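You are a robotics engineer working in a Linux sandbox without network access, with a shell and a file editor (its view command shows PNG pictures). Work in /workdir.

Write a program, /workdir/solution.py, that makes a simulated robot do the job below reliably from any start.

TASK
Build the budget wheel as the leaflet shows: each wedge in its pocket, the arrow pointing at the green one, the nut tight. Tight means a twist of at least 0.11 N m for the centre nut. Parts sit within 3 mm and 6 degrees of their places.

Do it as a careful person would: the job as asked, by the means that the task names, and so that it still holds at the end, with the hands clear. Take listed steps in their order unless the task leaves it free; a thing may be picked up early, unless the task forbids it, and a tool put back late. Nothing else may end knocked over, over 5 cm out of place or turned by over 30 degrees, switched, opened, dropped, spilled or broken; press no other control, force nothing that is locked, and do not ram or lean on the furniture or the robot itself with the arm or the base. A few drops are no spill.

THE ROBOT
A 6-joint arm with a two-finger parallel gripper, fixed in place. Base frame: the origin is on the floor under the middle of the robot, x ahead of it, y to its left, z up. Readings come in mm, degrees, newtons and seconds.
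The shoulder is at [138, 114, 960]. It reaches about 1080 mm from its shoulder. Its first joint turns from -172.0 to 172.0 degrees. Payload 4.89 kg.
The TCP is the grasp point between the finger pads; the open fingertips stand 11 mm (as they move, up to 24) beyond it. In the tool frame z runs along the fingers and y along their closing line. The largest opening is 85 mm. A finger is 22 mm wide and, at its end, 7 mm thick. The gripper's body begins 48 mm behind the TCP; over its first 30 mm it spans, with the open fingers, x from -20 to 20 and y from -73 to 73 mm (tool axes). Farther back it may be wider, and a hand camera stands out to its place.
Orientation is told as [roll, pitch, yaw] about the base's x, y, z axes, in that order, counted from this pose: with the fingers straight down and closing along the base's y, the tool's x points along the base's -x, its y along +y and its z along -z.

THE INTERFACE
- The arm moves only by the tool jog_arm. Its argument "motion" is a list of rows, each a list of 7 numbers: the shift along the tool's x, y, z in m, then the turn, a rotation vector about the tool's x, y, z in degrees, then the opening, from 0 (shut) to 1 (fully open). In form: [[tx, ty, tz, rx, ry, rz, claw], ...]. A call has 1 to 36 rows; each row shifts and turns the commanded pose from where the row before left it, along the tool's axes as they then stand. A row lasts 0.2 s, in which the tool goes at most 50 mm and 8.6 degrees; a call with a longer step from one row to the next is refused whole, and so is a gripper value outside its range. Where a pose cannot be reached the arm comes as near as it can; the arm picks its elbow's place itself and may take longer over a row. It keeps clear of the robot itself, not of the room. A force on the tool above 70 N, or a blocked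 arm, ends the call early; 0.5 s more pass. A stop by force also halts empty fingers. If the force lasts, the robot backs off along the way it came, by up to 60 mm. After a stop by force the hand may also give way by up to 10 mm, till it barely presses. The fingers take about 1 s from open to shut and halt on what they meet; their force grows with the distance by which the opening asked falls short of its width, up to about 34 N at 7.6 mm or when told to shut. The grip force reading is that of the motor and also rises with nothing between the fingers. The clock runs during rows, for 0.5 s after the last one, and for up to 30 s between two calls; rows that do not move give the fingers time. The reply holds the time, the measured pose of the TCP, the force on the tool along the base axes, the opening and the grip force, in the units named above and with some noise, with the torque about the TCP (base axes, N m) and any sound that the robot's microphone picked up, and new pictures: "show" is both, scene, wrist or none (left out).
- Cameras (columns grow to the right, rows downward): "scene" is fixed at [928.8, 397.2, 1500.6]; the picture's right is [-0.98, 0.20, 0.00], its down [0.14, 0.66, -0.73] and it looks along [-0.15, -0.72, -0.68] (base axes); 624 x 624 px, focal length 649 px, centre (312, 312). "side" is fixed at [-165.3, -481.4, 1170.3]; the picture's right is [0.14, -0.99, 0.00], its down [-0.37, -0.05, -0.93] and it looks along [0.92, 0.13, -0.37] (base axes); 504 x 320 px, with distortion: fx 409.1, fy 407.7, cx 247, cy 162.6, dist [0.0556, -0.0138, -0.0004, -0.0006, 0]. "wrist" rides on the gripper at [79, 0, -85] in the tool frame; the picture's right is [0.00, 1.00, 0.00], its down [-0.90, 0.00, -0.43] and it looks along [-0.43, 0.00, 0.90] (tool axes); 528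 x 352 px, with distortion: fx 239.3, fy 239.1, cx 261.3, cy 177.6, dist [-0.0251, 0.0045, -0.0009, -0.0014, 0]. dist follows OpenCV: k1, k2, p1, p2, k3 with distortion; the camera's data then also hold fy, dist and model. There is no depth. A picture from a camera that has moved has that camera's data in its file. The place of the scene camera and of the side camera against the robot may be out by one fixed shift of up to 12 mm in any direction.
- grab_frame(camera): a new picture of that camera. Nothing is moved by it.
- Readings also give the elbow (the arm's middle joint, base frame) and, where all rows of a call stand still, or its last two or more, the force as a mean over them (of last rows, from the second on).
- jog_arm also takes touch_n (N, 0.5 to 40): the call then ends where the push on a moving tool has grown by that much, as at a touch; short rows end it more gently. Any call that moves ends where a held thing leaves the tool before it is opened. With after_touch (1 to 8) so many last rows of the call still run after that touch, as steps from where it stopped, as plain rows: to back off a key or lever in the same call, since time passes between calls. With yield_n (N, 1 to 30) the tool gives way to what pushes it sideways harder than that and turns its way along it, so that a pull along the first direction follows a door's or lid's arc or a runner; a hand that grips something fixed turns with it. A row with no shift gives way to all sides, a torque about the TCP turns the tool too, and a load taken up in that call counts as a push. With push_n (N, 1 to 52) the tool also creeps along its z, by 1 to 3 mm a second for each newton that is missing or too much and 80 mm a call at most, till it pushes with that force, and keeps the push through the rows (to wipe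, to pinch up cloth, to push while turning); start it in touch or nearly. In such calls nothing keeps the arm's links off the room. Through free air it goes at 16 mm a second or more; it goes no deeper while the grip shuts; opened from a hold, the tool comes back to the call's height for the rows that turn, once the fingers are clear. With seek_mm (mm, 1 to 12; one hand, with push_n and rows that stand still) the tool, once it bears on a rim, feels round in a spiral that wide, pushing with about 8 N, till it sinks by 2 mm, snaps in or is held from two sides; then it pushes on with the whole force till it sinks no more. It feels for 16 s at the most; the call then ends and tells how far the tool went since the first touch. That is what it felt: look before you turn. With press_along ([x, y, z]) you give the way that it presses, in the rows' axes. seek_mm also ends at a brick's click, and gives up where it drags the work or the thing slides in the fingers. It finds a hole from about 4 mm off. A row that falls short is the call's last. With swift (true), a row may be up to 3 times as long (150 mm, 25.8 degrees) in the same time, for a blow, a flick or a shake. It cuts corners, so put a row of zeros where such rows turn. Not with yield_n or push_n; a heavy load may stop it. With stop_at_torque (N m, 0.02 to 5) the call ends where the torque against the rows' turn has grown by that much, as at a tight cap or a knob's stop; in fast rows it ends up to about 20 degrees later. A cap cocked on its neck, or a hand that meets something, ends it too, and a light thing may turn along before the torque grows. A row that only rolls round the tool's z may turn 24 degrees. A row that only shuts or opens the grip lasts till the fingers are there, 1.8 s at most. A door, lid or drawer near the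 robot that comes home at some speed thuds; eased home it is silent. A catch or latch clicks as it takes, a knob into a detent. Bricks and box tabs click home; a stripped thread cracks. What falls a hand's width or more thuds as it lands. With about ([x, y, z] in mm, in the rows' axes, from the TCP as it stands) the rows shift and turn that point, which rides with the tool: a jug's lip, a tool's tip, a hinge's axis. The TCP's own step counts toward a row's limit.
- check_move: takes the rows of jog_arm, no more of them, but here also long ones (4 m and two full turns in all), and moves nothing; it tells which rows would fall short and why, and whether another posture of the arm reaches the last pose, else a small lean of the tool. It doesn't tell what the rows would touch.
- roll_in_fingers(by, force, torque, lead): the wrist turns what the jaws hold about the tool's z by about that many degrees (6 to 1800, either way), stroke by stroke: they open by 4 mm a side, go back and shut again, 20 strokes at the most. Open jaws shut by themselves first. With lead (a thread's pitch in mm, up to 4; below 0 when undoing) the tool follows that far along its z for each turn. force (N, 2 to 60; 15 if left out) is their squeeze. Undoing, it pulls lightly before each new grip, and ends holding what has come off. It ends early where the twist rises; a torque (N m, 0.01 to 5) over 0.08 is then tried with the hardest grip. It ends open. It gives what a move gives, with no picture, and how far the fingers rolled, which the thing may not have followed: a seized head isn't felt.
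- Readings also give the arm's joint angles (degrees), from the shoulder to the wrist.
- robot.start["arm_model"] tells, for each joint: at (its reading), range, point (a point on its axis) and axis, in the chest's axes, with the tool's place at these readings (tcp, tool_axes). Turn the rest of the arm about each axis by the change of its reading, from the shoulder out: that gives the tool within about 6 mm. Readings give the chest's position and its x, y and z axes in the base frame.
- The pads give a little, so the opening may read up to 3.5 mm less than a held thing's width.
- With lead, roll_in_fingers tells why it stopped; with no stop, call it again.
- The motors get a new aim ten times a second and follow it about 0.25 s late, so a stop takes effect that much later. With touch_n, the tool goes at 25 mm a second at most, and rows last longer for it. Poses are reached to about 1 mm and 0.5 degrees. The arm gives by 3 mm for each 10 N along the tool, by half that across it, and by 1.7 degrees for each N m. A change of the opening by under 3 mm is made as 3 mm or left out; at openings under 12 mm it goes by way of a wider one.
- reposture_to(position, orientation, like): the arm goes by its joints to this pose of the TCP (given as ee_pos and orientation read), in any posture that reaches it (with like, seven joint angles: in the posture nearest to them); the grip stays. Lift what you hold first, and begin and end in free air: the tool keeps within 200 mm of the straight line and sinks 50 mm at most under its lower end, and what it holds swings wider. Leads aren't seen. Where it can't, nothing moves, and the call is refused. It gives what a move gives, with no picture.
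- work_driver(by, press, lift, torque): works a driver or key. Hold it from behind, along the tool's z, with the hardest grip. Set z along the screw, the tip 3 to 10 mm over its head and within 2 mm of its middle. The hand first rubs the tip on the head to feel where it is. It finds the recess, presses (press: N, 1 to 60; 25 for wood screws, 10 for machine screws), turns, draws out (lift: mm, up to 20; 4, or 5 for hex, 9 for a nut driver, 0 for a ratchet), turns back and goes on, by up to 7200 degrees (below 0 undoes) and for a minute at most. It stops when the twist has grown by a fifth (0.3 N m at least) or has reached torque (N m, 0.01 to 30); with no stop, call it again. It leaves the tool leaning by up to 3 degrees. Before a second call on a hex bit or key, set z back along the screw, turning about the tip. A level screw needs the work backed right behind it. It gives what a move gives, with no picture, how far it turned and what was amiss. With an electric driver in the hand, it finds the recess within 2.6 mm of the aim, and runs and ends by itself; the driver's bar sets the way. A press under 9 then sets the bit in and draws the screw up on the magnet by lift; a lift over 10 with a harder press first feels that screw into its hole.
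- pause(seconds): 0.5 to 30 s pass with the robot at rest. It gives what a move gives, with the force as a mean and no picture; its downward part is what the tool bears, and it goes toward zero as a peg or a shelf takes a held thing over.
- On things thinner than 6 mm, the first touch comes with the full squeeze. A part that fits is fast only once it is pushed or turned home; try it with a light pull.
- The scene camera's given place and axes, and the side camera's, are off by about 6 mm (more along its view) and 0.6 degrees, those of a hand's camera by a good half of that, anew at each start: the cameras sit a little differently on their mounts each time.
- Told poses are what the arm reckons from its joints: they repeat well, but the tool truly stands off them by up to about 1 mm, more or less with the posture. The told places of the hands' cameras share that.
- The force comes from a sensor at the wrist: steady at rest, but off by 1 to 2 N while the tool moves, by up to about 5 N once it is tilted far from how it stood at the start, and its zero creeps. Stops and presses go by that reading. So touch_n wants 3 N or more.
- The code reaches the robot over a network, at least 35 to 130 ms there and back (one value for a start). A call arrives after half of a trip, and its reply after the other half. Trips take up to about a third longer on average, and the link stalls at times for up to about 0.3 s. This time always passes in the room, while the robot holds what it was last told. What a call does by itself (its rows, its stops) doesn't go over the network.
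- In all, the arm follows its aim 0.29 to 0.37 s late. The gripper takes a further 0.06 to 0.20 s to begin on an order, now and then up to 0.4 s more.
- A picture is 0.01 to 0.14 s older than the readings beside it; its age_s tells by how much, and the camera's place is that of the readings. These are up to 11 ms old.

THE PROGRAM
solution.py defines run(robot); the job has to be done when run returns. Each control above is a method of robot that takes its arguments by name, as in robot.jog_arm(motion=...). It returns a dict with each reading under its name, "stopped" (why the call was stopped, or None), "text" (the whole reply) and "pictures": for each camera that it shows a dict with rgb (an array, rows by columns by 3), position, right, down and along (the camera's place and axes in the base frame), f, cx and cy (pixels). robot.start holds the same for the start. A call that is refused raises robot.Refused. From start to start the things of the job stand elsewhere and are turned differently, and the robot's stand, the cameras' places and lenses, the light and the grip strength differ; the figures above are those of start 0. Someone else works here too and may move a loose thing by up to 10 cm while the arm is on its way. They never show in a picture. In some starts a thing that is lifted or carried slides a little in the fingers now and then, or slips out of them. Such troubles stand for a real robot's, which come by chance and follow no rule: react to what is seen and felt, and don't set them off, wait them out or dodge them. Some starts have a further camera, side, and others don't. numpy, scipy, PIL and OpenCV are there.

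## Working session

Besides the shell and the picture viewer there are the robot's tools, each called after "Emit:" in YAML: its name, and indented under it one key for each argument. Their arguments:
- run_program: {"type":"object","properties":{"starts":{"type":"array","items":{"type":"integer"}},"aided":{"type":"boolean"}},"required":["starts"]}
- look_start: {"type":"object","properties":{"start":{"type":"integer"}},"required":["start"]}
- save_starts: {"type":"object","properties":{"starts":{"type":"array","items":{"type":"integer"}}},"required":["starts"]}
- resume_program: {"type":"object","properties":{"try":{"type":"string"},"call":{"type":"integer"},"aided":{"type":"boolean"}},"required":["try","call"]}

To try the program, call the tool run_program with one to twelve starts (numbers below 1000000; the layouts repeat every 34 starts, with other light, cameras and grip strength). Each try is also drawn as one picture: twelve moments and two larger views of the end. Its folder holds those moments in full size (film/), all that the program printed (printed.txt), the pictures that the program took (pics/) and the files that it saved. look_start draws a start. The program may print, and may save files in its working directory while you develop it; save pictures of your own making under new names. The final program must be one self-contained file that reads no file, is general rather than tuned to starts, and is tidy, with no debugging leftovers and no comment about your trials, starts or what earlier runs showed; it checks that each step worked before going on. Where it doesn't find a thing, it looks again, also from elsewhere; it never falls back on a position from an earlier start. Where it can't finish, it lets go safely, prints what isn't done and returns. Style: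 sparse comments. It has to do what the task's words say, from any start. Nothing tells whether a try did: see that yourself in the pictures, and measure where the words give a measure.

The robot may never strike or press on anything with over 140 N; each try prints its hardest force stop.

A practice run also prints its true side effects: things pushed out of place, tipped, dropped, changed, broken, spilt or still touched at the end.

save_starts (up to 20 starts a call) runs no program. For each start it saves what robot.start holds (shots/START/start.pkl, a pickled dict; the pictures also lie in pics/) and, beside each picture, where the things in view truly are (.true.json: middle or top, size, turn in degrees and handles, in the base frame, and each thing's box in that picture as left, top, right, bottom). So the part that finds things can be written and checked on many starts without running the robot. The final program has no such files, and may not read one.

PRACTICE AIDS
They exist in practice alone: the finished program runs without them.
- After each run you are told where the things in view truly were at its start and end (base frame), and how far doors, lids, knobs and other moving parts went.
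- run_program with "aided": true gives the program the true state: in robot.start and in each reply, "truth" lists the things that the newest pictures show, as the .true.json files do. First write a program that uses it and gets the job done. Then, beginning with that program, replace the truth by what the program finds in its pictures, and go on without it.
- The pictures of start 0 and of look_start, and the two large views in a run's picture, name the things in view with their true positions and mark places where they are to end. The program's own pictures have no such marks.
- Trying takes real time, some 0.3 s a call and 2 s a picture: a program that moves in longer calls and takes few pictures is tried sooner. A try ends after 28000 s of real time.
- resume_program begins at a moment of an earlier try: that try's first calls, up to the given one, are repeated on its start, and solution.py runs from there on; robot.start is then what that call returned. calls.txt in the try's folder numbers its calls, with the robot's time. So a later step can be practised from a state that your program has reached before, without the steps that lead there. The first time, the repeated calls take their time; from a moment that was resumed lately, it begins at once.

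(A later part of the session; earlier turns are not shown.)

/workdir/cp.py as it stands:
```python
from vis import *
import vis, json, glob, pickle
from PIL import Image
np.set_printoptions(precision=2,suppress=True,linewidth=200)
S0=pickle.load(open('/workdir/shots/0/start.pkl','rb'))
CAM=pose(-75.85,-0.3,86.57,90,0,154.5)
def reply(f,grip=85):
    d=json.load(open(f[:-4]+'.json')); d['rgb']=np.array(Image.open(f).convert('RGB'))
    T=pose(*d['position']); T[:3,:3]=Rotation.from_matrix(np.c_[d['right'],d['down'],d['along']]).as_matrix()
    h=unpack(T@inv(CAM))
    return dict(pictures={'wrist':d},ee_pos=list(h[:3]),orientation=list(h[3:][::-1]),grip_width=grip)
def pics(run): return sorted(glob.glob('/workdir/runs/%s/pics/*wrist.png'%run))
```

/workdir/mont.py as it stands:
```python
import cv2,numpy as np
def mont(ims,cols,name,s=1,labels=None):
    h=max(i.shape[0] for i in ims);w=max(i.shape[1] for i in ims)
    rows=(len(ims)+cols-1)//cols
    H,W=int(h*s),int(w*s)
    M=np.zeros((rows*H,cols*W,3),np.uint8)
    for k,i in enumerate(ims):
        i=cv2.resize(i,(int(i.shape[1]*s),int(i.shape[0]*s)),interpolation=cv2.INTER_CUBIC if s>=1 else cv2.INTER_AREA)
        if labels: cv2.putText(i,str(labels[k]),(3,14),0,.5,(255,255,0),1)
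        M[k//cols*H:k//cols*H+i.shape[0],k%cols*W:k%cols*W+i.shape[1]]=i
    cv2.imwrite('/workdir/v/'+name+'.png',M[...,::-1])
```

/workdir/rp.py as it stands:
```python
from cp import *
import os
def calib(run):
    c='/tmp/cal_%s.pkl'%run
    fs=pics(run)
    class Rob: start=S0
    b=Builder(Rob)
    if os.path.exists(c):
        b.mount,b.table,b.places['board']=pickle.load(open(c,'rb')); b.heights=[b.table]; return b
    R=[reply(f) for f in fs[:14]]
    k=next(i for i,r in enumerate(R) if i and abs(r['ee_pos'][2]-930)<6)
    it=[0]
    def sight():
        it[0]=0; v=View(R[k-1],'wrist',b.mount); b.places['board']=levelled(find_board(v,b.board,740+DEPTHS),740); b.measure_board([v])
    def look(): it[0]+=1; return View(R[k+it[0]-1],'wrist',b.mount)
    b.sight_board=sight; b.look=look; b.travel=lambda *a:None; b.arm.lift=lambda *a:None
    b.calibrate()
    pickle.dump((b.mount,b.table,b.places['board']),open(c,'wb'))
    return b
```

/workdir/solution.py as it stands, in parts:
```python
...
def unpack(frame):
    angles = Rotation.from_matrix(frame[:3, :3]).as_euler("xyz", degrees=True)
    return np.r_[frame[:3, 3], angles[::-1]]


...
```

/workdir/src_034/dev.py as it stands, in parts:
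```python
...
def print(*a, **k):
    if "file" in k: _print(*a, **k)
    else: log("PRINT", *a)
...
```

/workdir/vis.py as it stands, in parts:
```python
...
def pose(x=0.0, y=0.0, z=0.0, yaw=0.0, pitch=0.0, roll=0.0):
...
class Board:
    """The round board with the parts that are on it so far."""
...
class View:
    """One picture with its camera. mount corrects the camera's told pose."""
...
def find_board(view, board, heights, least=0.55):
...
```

Emit:
run_program:
  starts: [614207,38851,720964,195530,843378,467092,302615,989441,571803,126748,659320,234186]

```text
start 614207: the program ran to its end; ended at 756 s after 308 calls; force stops 0; side effects: none; picture: runs/041_start614207/film.png
truly, at the start (base frame, mm): round budget board middle [614.0, -346.0, 772.0], turned -135.0 degrees; blue wedge middle [470.0, -662.0, 757.0], turned -149.0 degrees; orange wedge middle [732.0, -196.0, 757.0], turned 49.0 degrees; purple wedge middle [434.0, -307.0, 757.0], turned -133.0 degrees; green wedge middle [328.0, -535.0, 757.0], turned -154.0 degrees; red wedge middle [770.0, -5.0, 757.0], turned 74.0 degrees; teal wedge middle [534.0, -525.0, 757.0], turned -149.0 degrees; yellow wedge middle [566.0, -170.0, 757.0], turned 77.0 degrees; pink wedge middle [336.0, -358.0, 757.0], turned -107.0 degrees; hub disc middle [631.0, -107.0, 745.0], turned 48.0 degrees; pointer arrow middle [427.0, -432.0, 745.0], turned -79.0 degrees; centre nut middle [609.0, -560.0, 748.0], turned -25.0 degrees
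truly, at the end (base frame, mm): round budget board middle [614.0, -345.0, 772.0], turned -135.0 degrees; blue wedge middle [645.0, -298.0, 775.0], turned 56.0 degrees; orange wedge middle [574.0, -305.0, 775.0], turned 135.0 degrees; purple wedge middle [558.0, -347.0, 775.0], turned -178.0 degrees; green wedge middle [574.0, -384.0, 775.0], turned -135.0 degrees; red wedge middle [615.0, -401.0, 775.0], turned -88.0 degrees; teal wedge middle [648.0, -390.0, 775.0], turned -52.0 degrees; yellow wedge middle [664.0, -370.0, 775.0], turned -25.0 degrees; pink wedge middle [670.0, -349.0, 775.0], turned -4.0 degrees; hub disc middle [614.0, -345.0, 777.0], turned 25.0 degrees; pointer arrow middle [604.0, -355.0, 787.0], turned -135.0 degrees; centre nut middle [614.0, -345.0, 800.0], turned -10.0 degrees; wheel leaflet middle [964.0, -207.0, 873.0], turned -135.0 degrees
truly, parts that move: third window handle turns from 0 (shut) to 90 (open) degrees: 0 at the start, 0 to 0 on the way, 0 at the end
The wheel is built and its nut is tight.

start 38851: the program ran to its end; ended at 815 s after 341 calls; force stops 0; side effects: none; picture: runs/041_start38851/film.png
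truly, at the start (base frame, mm): round budget board middle [663.0, -256.0, 772.0], turned -145.0 degrees; blue wedge middle [596.0, -664.0, 757.0], turned -141.0 degrees; orange wedge middle [827.0, -134.0, 757.0], turned 37.0 degrees; purple wedge middle [494.0, -382.0, 757.0], turned -139.0 degrees; green wedge middle [410.0, -549.0, 757.0], turned 110.0 degrees; red wedge middle [888.0, -27.0, 757.0], turned 64.0 degrees; teal wedge middle [728.0, -426.0, 757.0], turned 44.0 degrees; yellow wedge middle [758.0, -59.0, 757.0], turned 53.0 degrees; pink wedge middle [386.0, -433.0, 757.0], turned 35.0 degrees; hub disc middle [831.0, 51.0, 745.0], turned 56.0 degrees; pointer arrow middle [530.0, -518.0, 745.0], turned 18.0 degrees; centre nut middle [808.0, -474.0, 748.0], turned -57.0 degrees
truly, at the end (base frame, mm): round budget board middle [663.0, -255.0, 772.0], turned -145.0 degrees; blue wedge middle [702.0, -214.0, 775.0], turned 46.0 degrees; orange wedge middle [630.0, -209.0, 775.0], turned 126.0 degrees; purple wedge middle [607.0, -247.0, 775.0], turned 172.0 degrees; green wedge middle [617.0, -288.0, 775.0], turned -145.0 degrees; red wedge middle [656.0, -310.0, 775.0], turned -97.0 degrees; teal wedge middle [690.0, -304.0, 775.0], turned -62.0 degrees; yellow wedge middle [710.0, -288.0, 775.0], turned -35.0 degrees; pink wedge middle [718.0, -268.0, 775.0], turned -13.0 degrees; hub disc middle [664.0, -255.0, 777.0], turned 32.0 degrees; pointer arrow middle [652.0, -263.0, 787.0], turned -144.0 degrees; centre nut middle [663.0, -255.0, 800.0], turned -64.0 degrees; wheel leaflet middle [1070.0, -172.0, 873.0], turned -135.0 degrees
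The wheel is built and its nut is tight.

start 720964: the program ran to its end; ended at 818 s after 344 calls; force stops 0; side effects: none; picture: runs/041_start720964/film.png
truly, at the start (base frame, mm): round budget board middle [678.0, -258.0, 772.0], turned 135.0 degrees; blue wedge middle [599.0, -639.0, 757.0], turned -1.0 degrees; orange wedge middle [846.0, -134.0, 757.0], turned 37.0 degrees; purple wedge middle [469.0, -347.0, 757.0], turned 105.0 degrees; green wedge middle [499.0, -484.0, 757.0], turned -138.0 degrees; red wedge middle [886.0, 54.0, 757.0], turned 92.0 degrees; teal wedge middle [627.0, -469.0, 757.0], turned -123.0 degrees; yellow wedge middle [753.0, -45.0, 757.0], turned 55.0 degrees; pink wedge middle [387.0, -436.0, 757.0], turned -93.0 degrees; hub disc middle [984.0, -33.0, 745.0], turned 73.0 degrees; pointer arrow middle [558.0, -419.0, 745.0], turned 157.0 degrees; centre nut middle [715.0, -524.0, 748.0], turned -76.0 degrees
truly, at the end (base frame, mm): round budget board middle [677.0, -258.0, 772.0], turned 134.0 degrees; blue wedge middle [724.0, -291.0, 775.0], turned -35.0 degrees; orange wedge middle [718.0, -219.0, 775.0], turned 44.0 degrees; purple wedge middle [676.0, -202.0, 775.0], turned 91.0 degrees; green wedge middle [638.0, -218.0, 775.0], turned 135.0 degrees; red wedge middle [621.0, -260.0, 775.0], turned -179.0 degrees; teal wedge middle [632.0, -292.0, 775.0], turned -143.0 degrees; yellow wedge middle [652.0, -309.0, 775.0], turned -115.0 degrees; pink wedge middle [673.0, -314.0, 775.0], turned -94.0 degrees; hub disc middle [678.0, -258.0, 777.0], turned 48.0 degrees; pointer arrow middle [667.0, -248.0, 787.0], turned 135.0 degrees; centre nut middle [677.0, -258.0, 800.0], turned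 -65.0 degrees; wheel leaflet middle [1070.0, -172.0, 873.0], turned -135.0 degrees
truly, parts that move: third window handle turns from 0 (shut) to 90 (open) degrees: 0 at the start, 0 to 0 on the way, 0 at the end
arrow: the grip missed
The wheel is built and its nut is tight.

start 195530: the program ran to its end; ended at 832 s after 345 calls; force stops 0; side effects: none; picture: runs/041_start195530/film.png
truly, at the start (base frame, mm): round budget board middle [505.0, -401.0, 772.0], turned -138.0 degrees; blue wedge middle [465.0, -722.0, 757.0], turned 107.0 degrees; orange wedge middle [683.0, -257.0, 757.0], turned 45.0 degrees; purple wedge middle [294.0, -431.0, 757.0], turned 167.0 degrees; green wedge middle [307.0, -619.0, 757.0], turned -80.0 degrees; red wedge middle [696.0, -108.0, 757.0], turned 22.0 degrees; teal wedge middle [432.0, -568.0, 757.0], turned -146.0 degrees; yellow wedge middle [565.0, -191.0, 757.0], turned -4.0 degrees; pink wedge middle [234.0, -517.0, 757.0], turned 86.0 degrees; hub disc middle [777.0, -34.0, 745.0], turned -35.0 degrees; pointer arrow middle [364.0, -516.0, 745.0], turned 72.0 degrees; centre nut middle [610.0, -556.0, 748.0], turned -20.0 degrees
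truly, at the end (base frame, mm): round budget board middle [505.0, -400.0, 772.0], turned -138.0 degrees; blue wedge middle [539.0, -354.0, 775.0], turned 53.0 degrees; orange wedge middle [468.0, -358.0, 775.0], turned 132.0 degrees; purple wedge middle [449.0, -398.0, 775.0], turned 179.0 degrees; green wedge middle [463.0, -437.0, 775.0], turned -138.0 degrees; red wedge middle [505.0, -456.0, 775.0], turned -91.0 degrees; teal wedge middle [537.0, -446.0, 775.0], turned -55.0 degrees; yellow wedge middle [556.0, -426.0, 775.0], turned -28.0 degrees; pink wedge middle [561.0, -406.0, 775.0], turned -7.0 degrees; hub disc middle [506.0, -400.0, 777.0], turned -79.0 degrees; pointer arrow middle [495.0, -409.0, 787.0], turned -137.0 degrees; centre nut middle [505.0, -400.0, 800.0], turned -22.0 degrees; wheel leaflet middle [894.0, -276.0, 873.0], turned -136.0 degrees
The wheel is built and its nut is tight.

start 843378: the program ran to its end; ended at 783 s after 324 calls; force stops 0; side effects: none; picture: runs/041_start843378/film.png
truly, at the start (base frame, mm): round budget board middle [528.0, -403.0, 772.0], turned -143.0 degrees; blue wedge middle [464.0, -728.0, 757.0], turned 153.0 degrees; orange wedge middle [647.0, -255.0, 757.0], turned 48.0 degrees; purple wedge middle [254.0, -448.0, 757.0], turned -70.0 degrees; green wedge middle [280.0, -621.0, 757.0], turned 49.0 degrees; red wedge middle [778.0, -35.0, 757.0], turned -61.0 degrees; teal wedge middle [434.0, -581.0, 757.0], turned -111.0 degrees; yellow wedge middle [569.0, -184.0, 757.0], turned -9.0 degrees; pink wedge middle [170.0, -532.0, 757.0], turned -147.0 degrees; hub disc middle [721.0, -135.0, 745.0], turned 93.0 degrees; pointer arrow middle [344.0, -502.0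, 745.0], turned 114.0 degrees; centre nut middle [698.0, -492.0, 748.0], turned 12.0 degrees
truly, at the end (base frame, mm): round budget board middle [528.0, -402.0, 772.0], turned -143.0 degrees; blue wedge middle [566.0, -360.0, 775.0], turned 48.0 degrees; orange wedge middle [494.0, -357.0, 775.0], turned 127.0 degrees; purple wedge middle [472.0, -397.0, 775.0], turned 174.0 degrees; green wedge middle [483.0, -436.0, 775.0], turned -143.0 degrees; red wedge middle [522.0, -458.0, 775.0], turned -96.0 degrees; teal wedge middle [556.0, -451.0, 775.0], turned -60.0 degrees; yellow wedge middle [576.0, -433.0, 775.0], turned -33.0 degrees; pink wedge middle [583.0, -413.0, 775.0], turned -11.0 degrees; hub disc middle [528.0, -402.0, 777.0], turned 59.0 degrees; pointer arrow middle [516.0, -410.0, 787.0], turned -143.0 degrees; centre nut middle [528.0, -402.0, 800.0], turned 13.0 degrees; wheel leaflet middle [894.0, -278.0, 873.0], turned -135.0 degrees
truly, parts that move: third window handle turns from 0 (shut) to 90 (open) degrees: 0 at the start, 0 to 0 on the way, 0 at the end
The wheel is built and its nut is tight.

start 467092: the program ran to its end; ended at 795 s after 309 calls; force stops 0; side effects: none; picture: runs/041_start467092/film.png
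truly, at the start (base frame, mm): round budget board middle [654.0, -285.0, 772.0], turned -123.0 degrees; blue wedge middle [574.0, -705.0, 757.0], turned -137.0 degrees; orange wedge middle [881.0, -187.0, 757.0], turned 40.0 degrees; purple wedge middle [496.0, -392.0, 757.0], turned 25.0 degrees; green wedge middle [457.0, -582.0, 757.0], turned -23.0 degrees; red wedge middle [878.0, -22.0, 757.0], turned 160.0 degrees; teal wedge middle [602.0, -570.0, 757.0], turned 54.0 degrees; yellow wedge middle [796.0, -100.0, 757.0], turned -37.0 degrees; pink wedge middle [377.0, -480.0, 757.0], turned 167.0 degrees; hub disc middle [988.0, -59.0, 745.0], turned 53.0 degrees; pointer arrow middle [596.0, -477.0, 745.0], turned -138.0 degrees; centre nut middle [678.0, -599.0, 748.0], turned -38.0 degrees
truly, at the end (base frame, mm): round budget board middle [654.0, -285.0, 772.0], turned -123.0 degrees; blue wedge middle [675.0, -232.0, 775.0], turned 68.0 degrees; orange wedge middle [607.0, -254.0, 775.0], turned 147.0 degrees; purple wedge middle [599.0, -298.0, 775.0], turned -167.0 degrees; green wedge middle [623.0, -332.0, 775.0], turned -123.0 degrees; red wedge middle [667.0, -339.0, 775.0], turned -76.0 degrees; teal wedge middle [697.0, -321.0, 775.0], turned -40.0 degrees; yellow wedge middle [709.0, -298.0, 775.0], turned -13.0 degrees; pink wedge middle [710.0, -277.0, 775.0], turned 8.0 degrees; hub disc middle [654.0, -285.0, 777.0], turned 25.0 degrees; pointer arrow middle [646.0, -297.0, 787.0], turned -123.0 degrees; centre nut middle [654.0, -285.0, 800.0], turned -30.0 degrees; wheel leaflet middle [1070.0, -243.0, 873.0], turned -135.0 degrees
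The wheel is built and its nut is tight.

start 302615: the program ran to its end; ended at 814 s after 327 calls; force stops 0; side effects: none; picture: runs/041_start302615/film.png
truly, at the start (base frame, mm): round budget board middle [672.0, -318.0, 772.0], turned -135.0 degrees; blue wedge middle [643.0, -599.0, 757.0], turned -140.0 degrees; orange wedge middle [768.0, -147.0, 757.0], turned 32.0 degrees; purple wedge middle [458.0, -359.0, 757.0], turned -145.0 degrees; green wedge middle [456.0, -564.0, 757.0], turned -160.0 degrees; red wedge middle [973.0, 22.0, 757.0], turned 120.0 degrees; teal wedge middle [571.0, -503.0, 757.0], turned -139.0 degrees; yellow wedge middle [812.0, 7.0, 757.0], turned -32.0 degrees; pink wedge middle [339.0, -471.0, 757.0], turned 19.0 degrees; hub disc middle [932.0, -99.0, 745.0], turned -120.0 degrees; pointer arrow middle [526.0, -431.0, 745.0], turned 157.0 degrees; centre nut middle [787.0, -413.0, 748.0], turned 118.0 degrees
truly, at the end (base frame, mm): round budget board middle [648.0, -261.0, 772.0], turned -133.0 degrees; blue wedge middle [678.0, -213.0, 775.0], turned 58.0 degrees; orange wedge middle [607.0, -223.0, 775.0], turned 137.0 degrees; purple wedge middle [592.0, -264.0, 775.0], turned -176.0 degrees; green wedge middle [610.0, -302.0, 775.0], turned -133.0 degrees; red wedge middle [652.0, -317.0, 775.0], turned -86.0 degrees; teal wedge middle [684.0, -304.0, 775.0], turned -50.0 degrees; yellow wedge middle [700.0, -283.0, 775.0], turned -23.0 degrees; pink wedge middle [705.0, -262.0, 775.0], turned -1.0 degrees; hub disc middle [649.0, -261.0, 777.0], turned -137.0 degrees; pointer arrow middle [639.0, -272.0, 787.0], turned -132.0 degrees; centre nut middle [648.0, -261.0, 800.0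], turned 113.0 degrees; wheel leaflet middle [1035.0, -207.0, 873.0], turned -135.0 degrees
truly, parts that move: third window handle turns from 0 (shut) to 90 (open) degrees: 0 at the start, 0 to 0 on the way, 0 at the end
The wheel is built and its nut is tight.

start 989441: the program ran to its end; ended at 711 s after 309 calls; force stops 0; side effects: none; picture: runs/041_start989441/film.png
truly, at the start (base frame, mm): round budget board middle [644.0, -358.0, 772.0], turned -134.0 degrees; blue wedge middle [505.0, -706.0, 757.0], turned -162.0 degrees; orange wedge middle [789.0, -221.0, 757.0], turned 45.0 degrees; purple wedge middle [400.0, -407.0, 757.0], turned -73.0 degrees; green wedge middle [346.0, -553.0, 757.0], turned -111.0 degrees; red wedge middle [771.0, -39.0, 757.0], turned -130.0 degrees; teal wedge middle [540.0, -543.0, 757.0], turned -146.0 degrees; yellow wedge middle [675.0, -139.0, 757.0], turned -90.0 degrees; pink wedge middle [276.0, -484.0, 757.0], turned -144.0 degrees; hub disc middle [844.0, -140.0, 745.0], turned 42.0 degrees; pointer arrow middle [458.0, -500.0, 745.0], turned -172.0 degrees; centre nut middle [645.0, -555.0, 748.0], turned 139.0 degrees
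truly, at the end (base frame, mm): round budget board middle [644.0, -358.0, 772.0], turned -134.0 degrees; blue wedge middle [675.0, -310.0, 775.0], turned 57.0 degrees; orange wedge middle [603.0, -319.0, 775.0], turned 136.0 degrees; purple wedge middle [587.0, -361.0, 775.0], turned -177.0 degrees; green wedge middle [604.0, -398.0, 775.0], turned -134.0 degrees; red wedge middle [647.0, -414.0, 775.0], turned -87.0 degrees; teal wedge middle [679.0, -402.0, 775.0], turned -51.0 degrees; yellow wedge middle [695.0, -381.0, 775.0], turned -24.0 degrees; pink wedge middle [700.0, -361.0, 775.0], turned -3.0 degrees; hub disc middle [644.0, -358.0, 777.0], turned 19.0 degrees; pointer arrow middle [634.0, -368.0, 787.0], turned -134.0 degrees; centre nut middle [644.0, -358.0, 800.0], turned 143.0 degrees; wheel leaflet middle [1000.0, -243.0, 873.0], turned -135.0 degrees
truly, parts that move: third window handle turns from 0 (shut) to 90 (open) degrees: 0 at the start, 0 to 0 on the way, 0 at the end
The wheel is built and its nut is tight.

start 571803: the program ran to its end; ended at 897 s after 374 calls; force stops 0; side effects: none; picture: runs/041_start571803/film.png
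truly, at the start (base frame, mm): round budget board middle [755.0, -323.0, 772.0], turned 134.0 degrees; blue wedge middle [649.0, -601.0, 757.0], turned 31.0 degrees; orange wedge middle [858.0, -158.0, 757.0], turned 44.0 degrees; purple wedge middle [453.0, -338.0, 757.0], turned 105.0 degrees; green wedge middle [462.0, -517.0, 757.0], turned 27.0 degrees; red wedge middle [949.0, 109.0, 757.0], turned -147.0 degrees; teal wedge middle [597.0, -467.0, 757.0], turned -134.0 degrees; yellow wedge middle [844.0, -30.0, 757.0], turned 37.0 degrees; pink wedge middle [398.0, -452.0, 757.0], turned -120.0 degrees; hub disc middle [997.0, -9.0, 745.0], turned 16.0 degrees; pointer arrow middle [533.0, -297.0, 745.0], turned -31.0 degrees; centre nut middle [692.0, -507.0, 748.0], turned -128.0 degrees
truly, at the end (base frame, mm): round budget board middle [754.0, -323.0, 772.0], turned 134.0 degrees; blue wedge middle [800.0, -356.0, 775.0], turned -36.0 degrees; orange wedge middle [795.0, -284.0, 775.0], turned 43.0 degrees; purple wedge middle [753.0, -266.0, 775.0], turned 90.0 degrees; green wedge middle [715.0, -282.0, 775.0], turned 134.0 degrees; red wedge middle [698.0, -323.0, 775.0], turned -179.0 degrees; teal wedge middle [709.0, -355.0, 775.0], turned -144.0 degrees; yellow wedge middle [729.0, -373.0, 775.0], turned -117.0 degrees; pink wedge middle [749.0, -379.0, 775.0], turned -95.0 degrees; hub disc middle [754.0, -322.0, 777.0], turned -15.0 degrees; pointer arrow middle [744.0, -312.0, 787.0], turned 134.0 degrees; centre nut middle [754.0, -323.0, 800.0], turned -117.0 degrees; wheel leaflet middle [1070.0, -172.0, 873.0], turned -135.0 degrees; third window handle middle [1015.0, -440.0, 1277.0], turned to 0.0 degrees (shut 0.0, open 90.0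)
truly, parts that move: third window handle turns from 0 (shut) to 90 (open) degrees: 0 at the start, 0 to 0 on the way, 0 at the end
hub: it slipped out of the fingers
hub: it is not where it was gripped
The wheel is built and its nut is tight.

start 126748: the program ran to its end; ended at 731 s after 308 calls; force stops 0; side effects: none; picture: runs/041_start126748/film.png
truly, at the start (base frame, mm): round budget board middle [505.0, -401.0, 772.0], turned -138.0 degrees; blue wedge middle [465.0, -722.0, 757.0], turned 107.0 degrees; orange wedge middle [683.0, -258.0, 757.0], turned 45.0 degrees; purple wedge middle [294.0, -431.0, 757.0], turned 167.0 degrees; green wedge middle [306.0, -619.0, 757.0], turned -80.0 degrees; red wedge middle [696.0, -109.0, 757.0], turned 22.0 degrees; teal wedge middle [432.0, -568.0, 757.0], turned -146.0 degrees; yellow wedge middle [565.0, -191.0, 757.0], turned -4.0 degrees; pink wedge middle [234.0, -517.0, 757.0], turned 86.0 degrees; hub disc middle [777.0, -34.0, 745.0], turned -35.0 degrees; pointer arrow middle [364.0, -517.0, 745.0], turned 72.0 degrees; centre nut middle [609.0, -556.0, 748.0], turned -20.0 degrees; wheel leaflet middle [894.0, -277.0, 873.0], turned -136.0 degrees
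truly, at the end (base frame, mm): round budget board middle [505.0, -400.0, 772.0], turned -138.0 degrees; blue wedge middle [540.0, -355.0, 775.0], turned 52.0 degrees; orange wedge middle [468.0, -359.0, 775.0], turned 132.0 degrees; purple wedge middle [449.0, -398.0, 775.0], turned 179.0 degrees; green wedge middle [463.0, -438.0, 775.0], turned -138.0 degrees; red wedge middle [504.0, -456.0, 775.0], turned -92.0 degrees; teal wedge middle [537.0, -447.0, 775.0], turned -55.0 degrees; yellow wedge middle [555.0, -427.0, 775.0], turned -28.0 degrees; pink wedge middle [561.0, -407.0, 775.0], turned -7.0 degrees; hub disc middle [505.0, -401.0, 777.0], turned -79.0 degrees; pointer arrow middle [495.0, -410.0, 787.0], turned -137.0 degrees; centre nut middle [505.0, -400.0, 800.0], turned -18.0 degrees; wheel leaflet middle [894.0, -277.0, 873.0], turned -136.0 degrees
The wheel is built and its nut is tight.

start 659320: the program ran to its end; ended at 740 s after 312 calls; force stops 0; side effects: none; picture: runs/041_start659320/film.png
truly, at the start (base frame, mm): round budget board middle [672.0, -391.0, 772.0], turned -137.0 degrees; blue wedge middle [533.0, -767.0, 757.0], turned 57.0 degrees; orange wedge middle [814.0, -231.0, 757.0], turned 91.0 degrees; purple wedge middle [500.0, -294.0, 757.0], turned 28.0 degrees; green wedge middle [428.0, -554.0, 757.0], turned -33.0 degrees; red wedge middle [799.0, -23.0, 757.0], turned -3.0 degrees; teal wedge middle [585.0, -583.0, 757.0], turned 72.0 degrees; yellow wedge middle [697.0, -159.0, 757.0], turned 52.0 degrees; pink wedge middle [356.0, -652.0, 757.0], turned 114.0 degrees; hub disc middle [942.0, -60.0, 745.0], turned 7.0 degrees; pointer arrow middle [511.0, -469.0, 745.0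], turned -144.0 degrees; centre nut middle [676.0, -595.0, 748.0], turned 145.0 degrees
truly, at the end (base frame, mm): round budget board middle [672.0, -390.0, 772.0], turned -137.0 degrees; blue wedge middle [706.0, -345.0, 775.0], turned 54.0 degrees; orange wedge middle [634.0, -349.0, 775.0], turned 133.0 degrees; purple wedge middle [616.0, -391.0, 775.0], turned -180.0 degrees; green wedge middle [632.0, -429.0, 775.0], turned -136.0 degrees; red wedge middle [673.0, -447.0, 775.0], turned -90.0 degrees; teal wedge middle [706.0, -435.0, 775.0], turned -54.0 degrees; yellow wedge middle [723.0, -416.0, 775.0], turned -27.0 degrees; pink wedge middle [729.0, -396.0, 775.0], turned -5.0 degrees; hub disc middle [672.0, -390.0, 777.0], turned -30.0 degrees; pointer arrow middle [662.0, -400.0, 787.0], turned -137.0 degrees; centre nut middle [672.0, -390.0, 800.0], turned 145.0 degrees; wheel leaflet middle [1035.0, -278.0, 873.0], turned -135.0 degrees
truly, parts that move: third window handle turns from 0 (shut) to 90 (open) degrees: 0 at the start, 0 to 0 on the way, 0 at the end
The wheel is built and its nut is tight.

start 234186: the program ran to its end; ended at 799 s after 336 calls; force stops 0; side effects: none; picture: runs/041_start234186/film.png
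truly, at the start (base frame, mm): round budget board middle [678.0, -258.0, 772.0], turned 135.0 degrees; blue wedge middle [599.0, -639.0, 757.0], turned -1.0 degrees; orange wedge middle [846.0, -134.0, 757.0], turned 37.0 degrees; purple wedge middle [469.0, -347.0, 757.0], turned 105.0 degrees; green wedge middle [499.0, -484.0, 757.0], turned -138.0 degrees; red wedge middle [886.0, 54.0, 757.0], turned 92.0 degrees; teal wedge middle [627.0, -469.0, 757.0], turned -123.0 degrees; yellow wedge middle [753.0, -45.0, 757.0], turned 55.0 degrees; pink wedge middle [387.0, -436.0, 757.0], turned -93.0 degrees; hub disc middle [984.0, -33.0, 745.0], turned 73.0 degrees; pointer arrow middle [558.0, -419.0, 745.0], turned 157.0 degrees; centre nut middle [715.0, -524.0, 748.0], turned -76.0 degrees
truly, at the end (base frame, mm): round budget board middle [678.0, -258.0, 772.0], turned 135.0 degrees; blue wedge middle [724.0, -290.0, 775.0], turned -35.0 degrees; orange wedge middle [717.0, -218.0, 775.0], turned 45.0 degrees; purple wedge middle [676.0, -202.0, 775.0], turned 91.0 degrees; green wedge middle [638.0, -217.0, 775.0], turned 135.0 degrees; red wedge middle [621.0, -259.0, 775.0], turned -178.0 degrees; teal wedge middle [633.0, -292.0, 775.0], turned -143.0 degrees; yellow wedge middle [653.0, -308.0, 775.0], turned -116.0 degrees; pink wedge middle [673.0, -314.0, 775.0], turned -94.0 degrees; hub disc middle [678.0, -258.0, 777.0], turned 48.0 degrees; pointer arrow middle [668.0, -247.0, 787.0], turned 135.0 degrees; centre nut middle [678.0, -258.0, 800.0], turned -64.0 degrees; wheel leaflet middle [1070.0, -172.0, 873.0], turned -135.0 degrees
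The wheel is built and its nut is tight.
```

```bash
cd /workdir && cp solution.py good_041.py && cp -r src src_041 && ./py - <<'EOF'
from rp import *
from mont import mont
ims=[];lab=[]
for d in sorted(glob.glob('runs/041_*')):
    r=d.split('/')[-1]; f=pics(r)[-2]
    ims.append(cv2.imread(f)[60:300,140:390,::-1].copy()); lab.append(r[9:])
mont(ims,6,'a',1.25,lab)
fs=pics('041_start720964')[-21:-5]
mont([cv2.imread(f)[...,::-1].copy() for f in fs],4,'b',0.9,[f.split('/')[-1][:3] for f in fs])
b=calib('041_start302615'); print(unpack(b.places['board']))
fs=pics('041_start302615'); last=None
for f in fs:
    r=reply(f); p=r['ee_pos']
    print(f.split('/')[-1][:3],np.round(p).astype(int),end='; ')
EOF
```

```text
Traceback (most recent call last):
  File "<stdin>", line 10, in <module>
  File "/workdir/rp.py", line 17, in calib
    b.calibrate()
    ~~~~~~~~~~~^^
  File "/workdir/vis.py", line 962, in calibrate
    raise Trouble("the hand camera could not be calibrated")
vis.Trouble: the hand camera could not be calibrated
```

View /workdir/v/a.png

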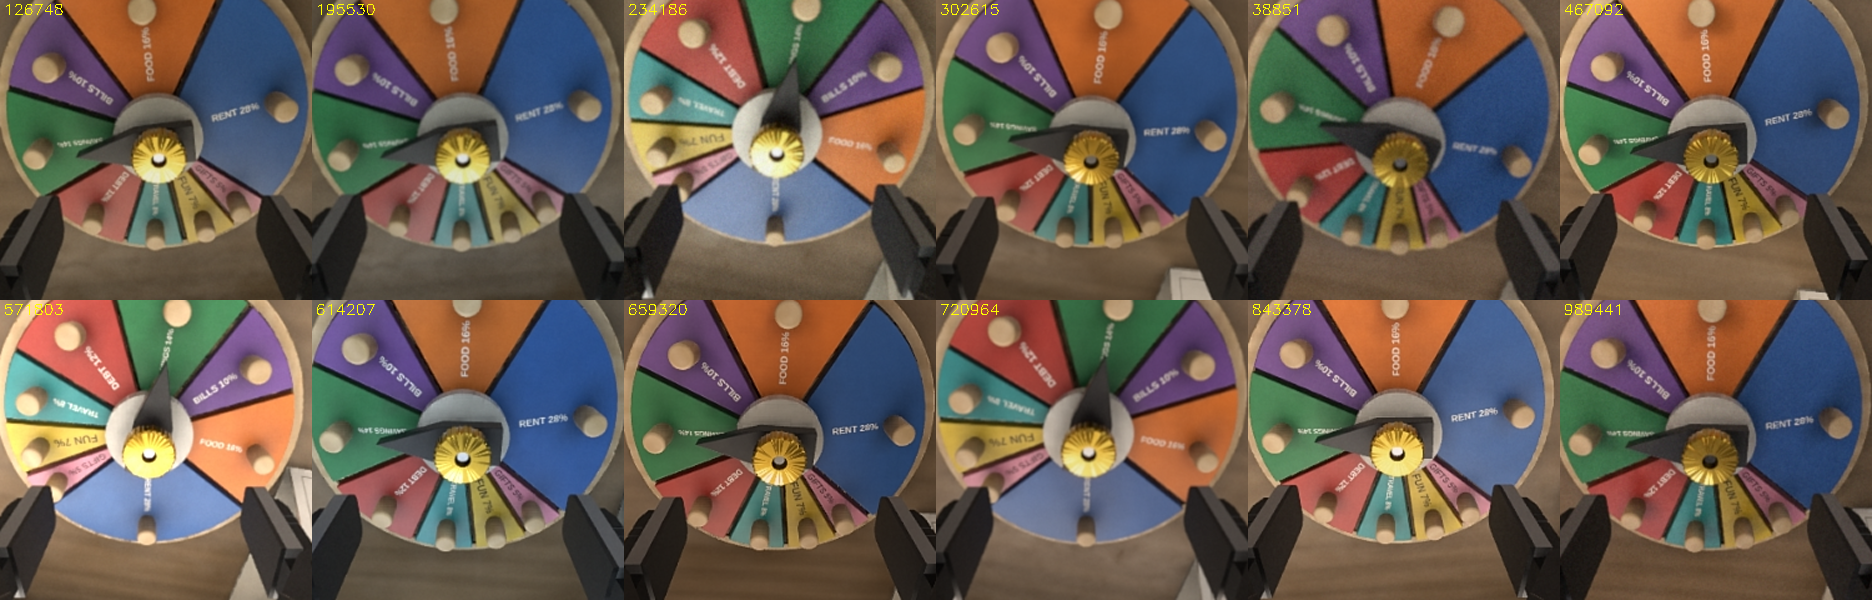

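View /workdir/v/b.png

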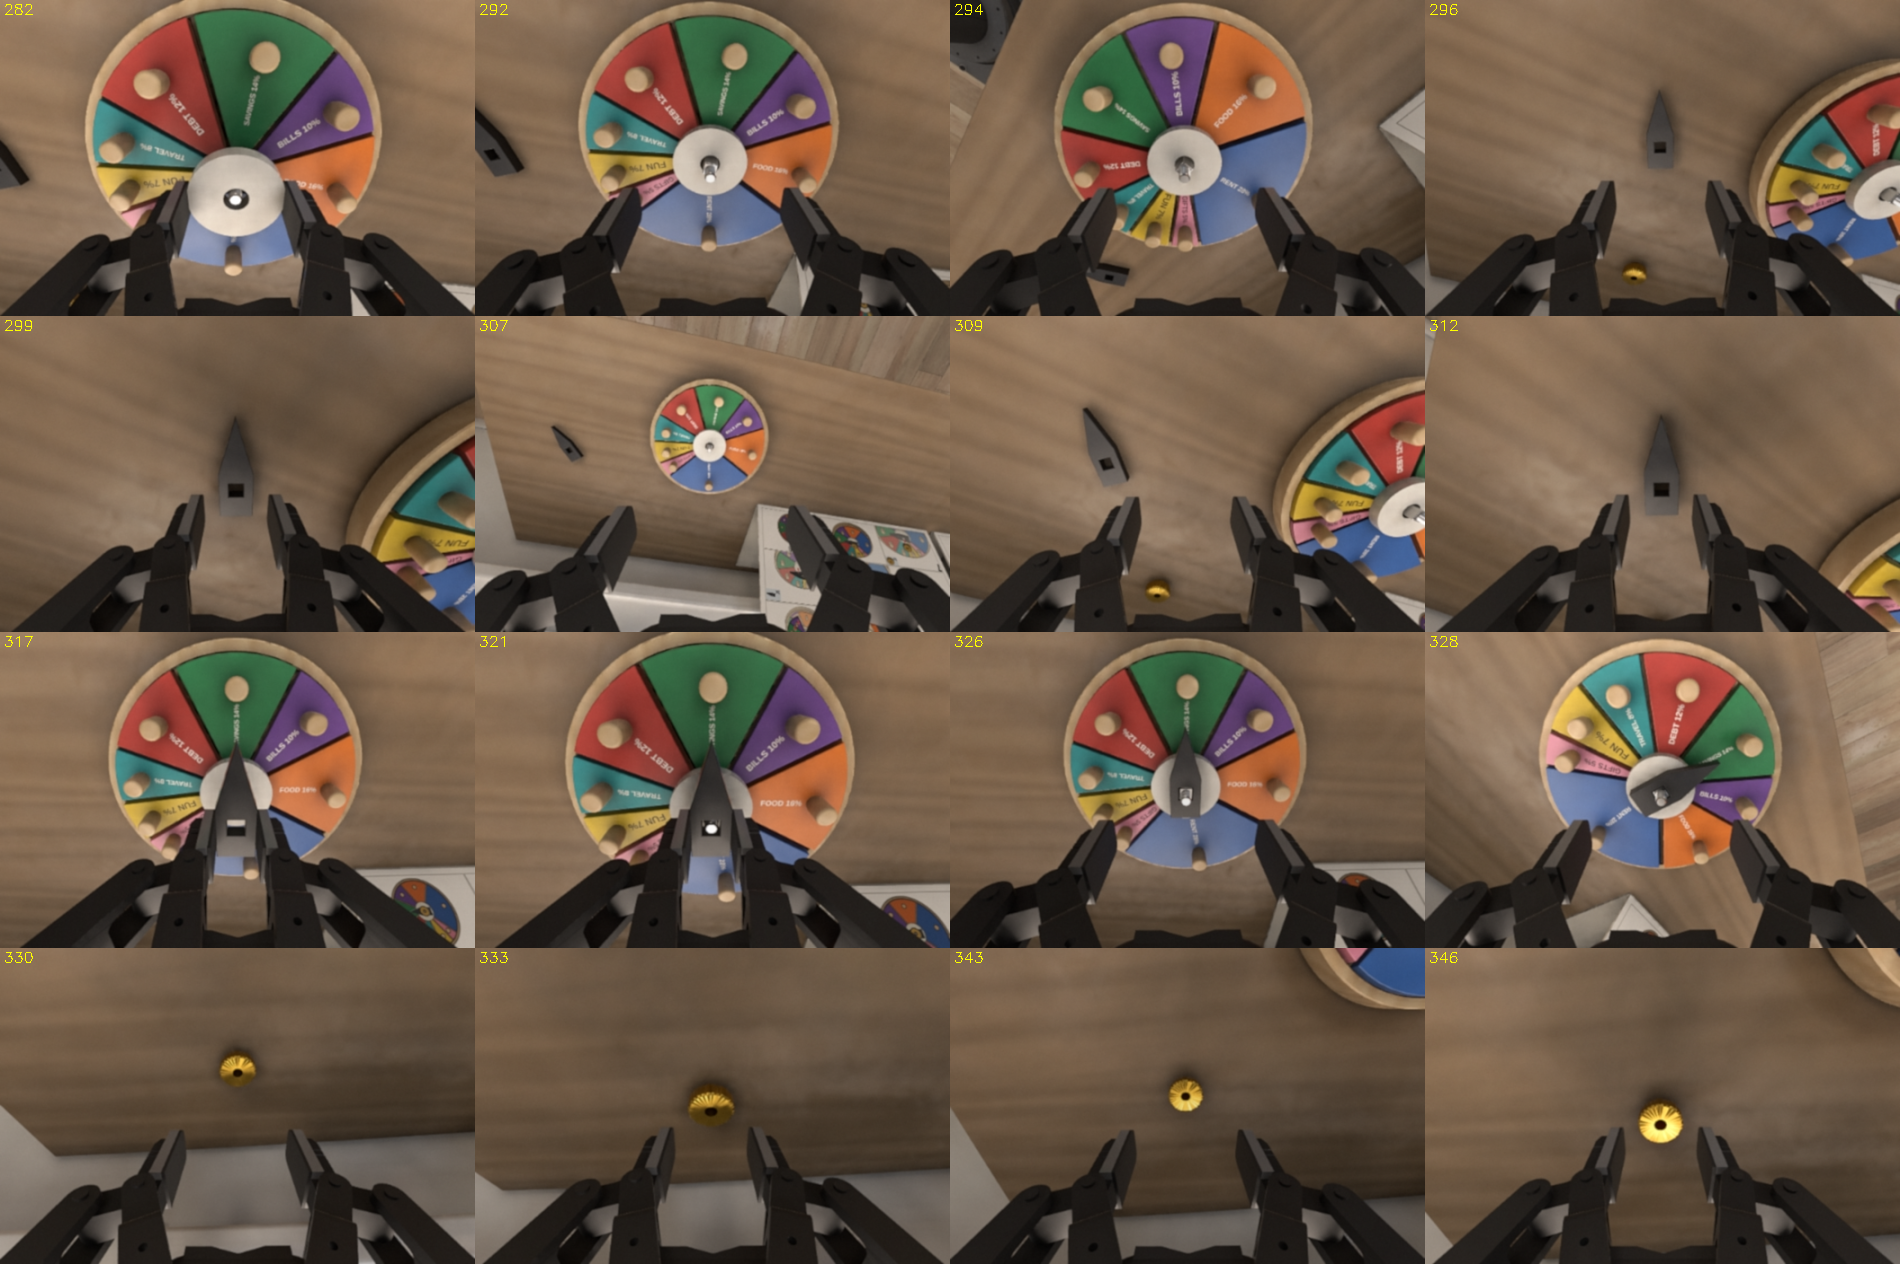

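```bash
cd /workdir && ./py - <<'EOF'
from rp import *
fs=pics('041_start302615')[:12]
B=Board()
for f in fs:
    r=reply(f); v=View(r,'wrist',pose()); g=find_board(v,B,[740])
    print(f.split('/')[-1][:3],np.round(r['ee_pos']),None if g is None else unpack(g)[:4].round())
done={n%34 for n in [614207, 38851, 720964, 195530, 843378, 467092, 302615, 989441, 571803, 126748, 659320, 234186]}
rng=np.random.default_rng(5)
rest=[k for k in range(34) if k not in done]
print([int(rng.integers(1000,29000))*34+k for k in rest])
EOF
```

```text
000 [481.   6. 986.] [ 673. -316.  740. -135.]
004 [ 638. -318. 1050.] [ 673. -318.  740. -135.]
007 [ 673. -317.  930.] [ 674. -318.  740. -135.]
009 [ 674. -318.  861.] [ 648. -264.  740. -133.]
012 [ 649. -264.  860.] [ 648. -258.  740. -133.]
014 [ 649. -258.  851.] [ 651. -261.  740. -133.]
017 [ 679. -282.  835.] [ 651. -260.  740. -133.]
019 [ 623. -240.  839.] [ 652. -261.  740. -133.]
023 [ 619. -238. 1050.] [ 650. -261.  740. -133.]
025 [ 650. -261.  929.] [ 651. -260.  740. -133.]
028 [ 651. -261.  860.] [ 648. -264.  740. -133.]
031 [ 648. -264.  860.] [ 648. -258.  740. -133.]
[672589, 800362, 55559, 803152, 480323, 524592, 633973, 306078, 966495, 85352, 298567, 398970, 577778, 422875, 158764, 77097, 34972, 80431, 175666, 985208, 215825, 655073, 748270, 257277]
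```

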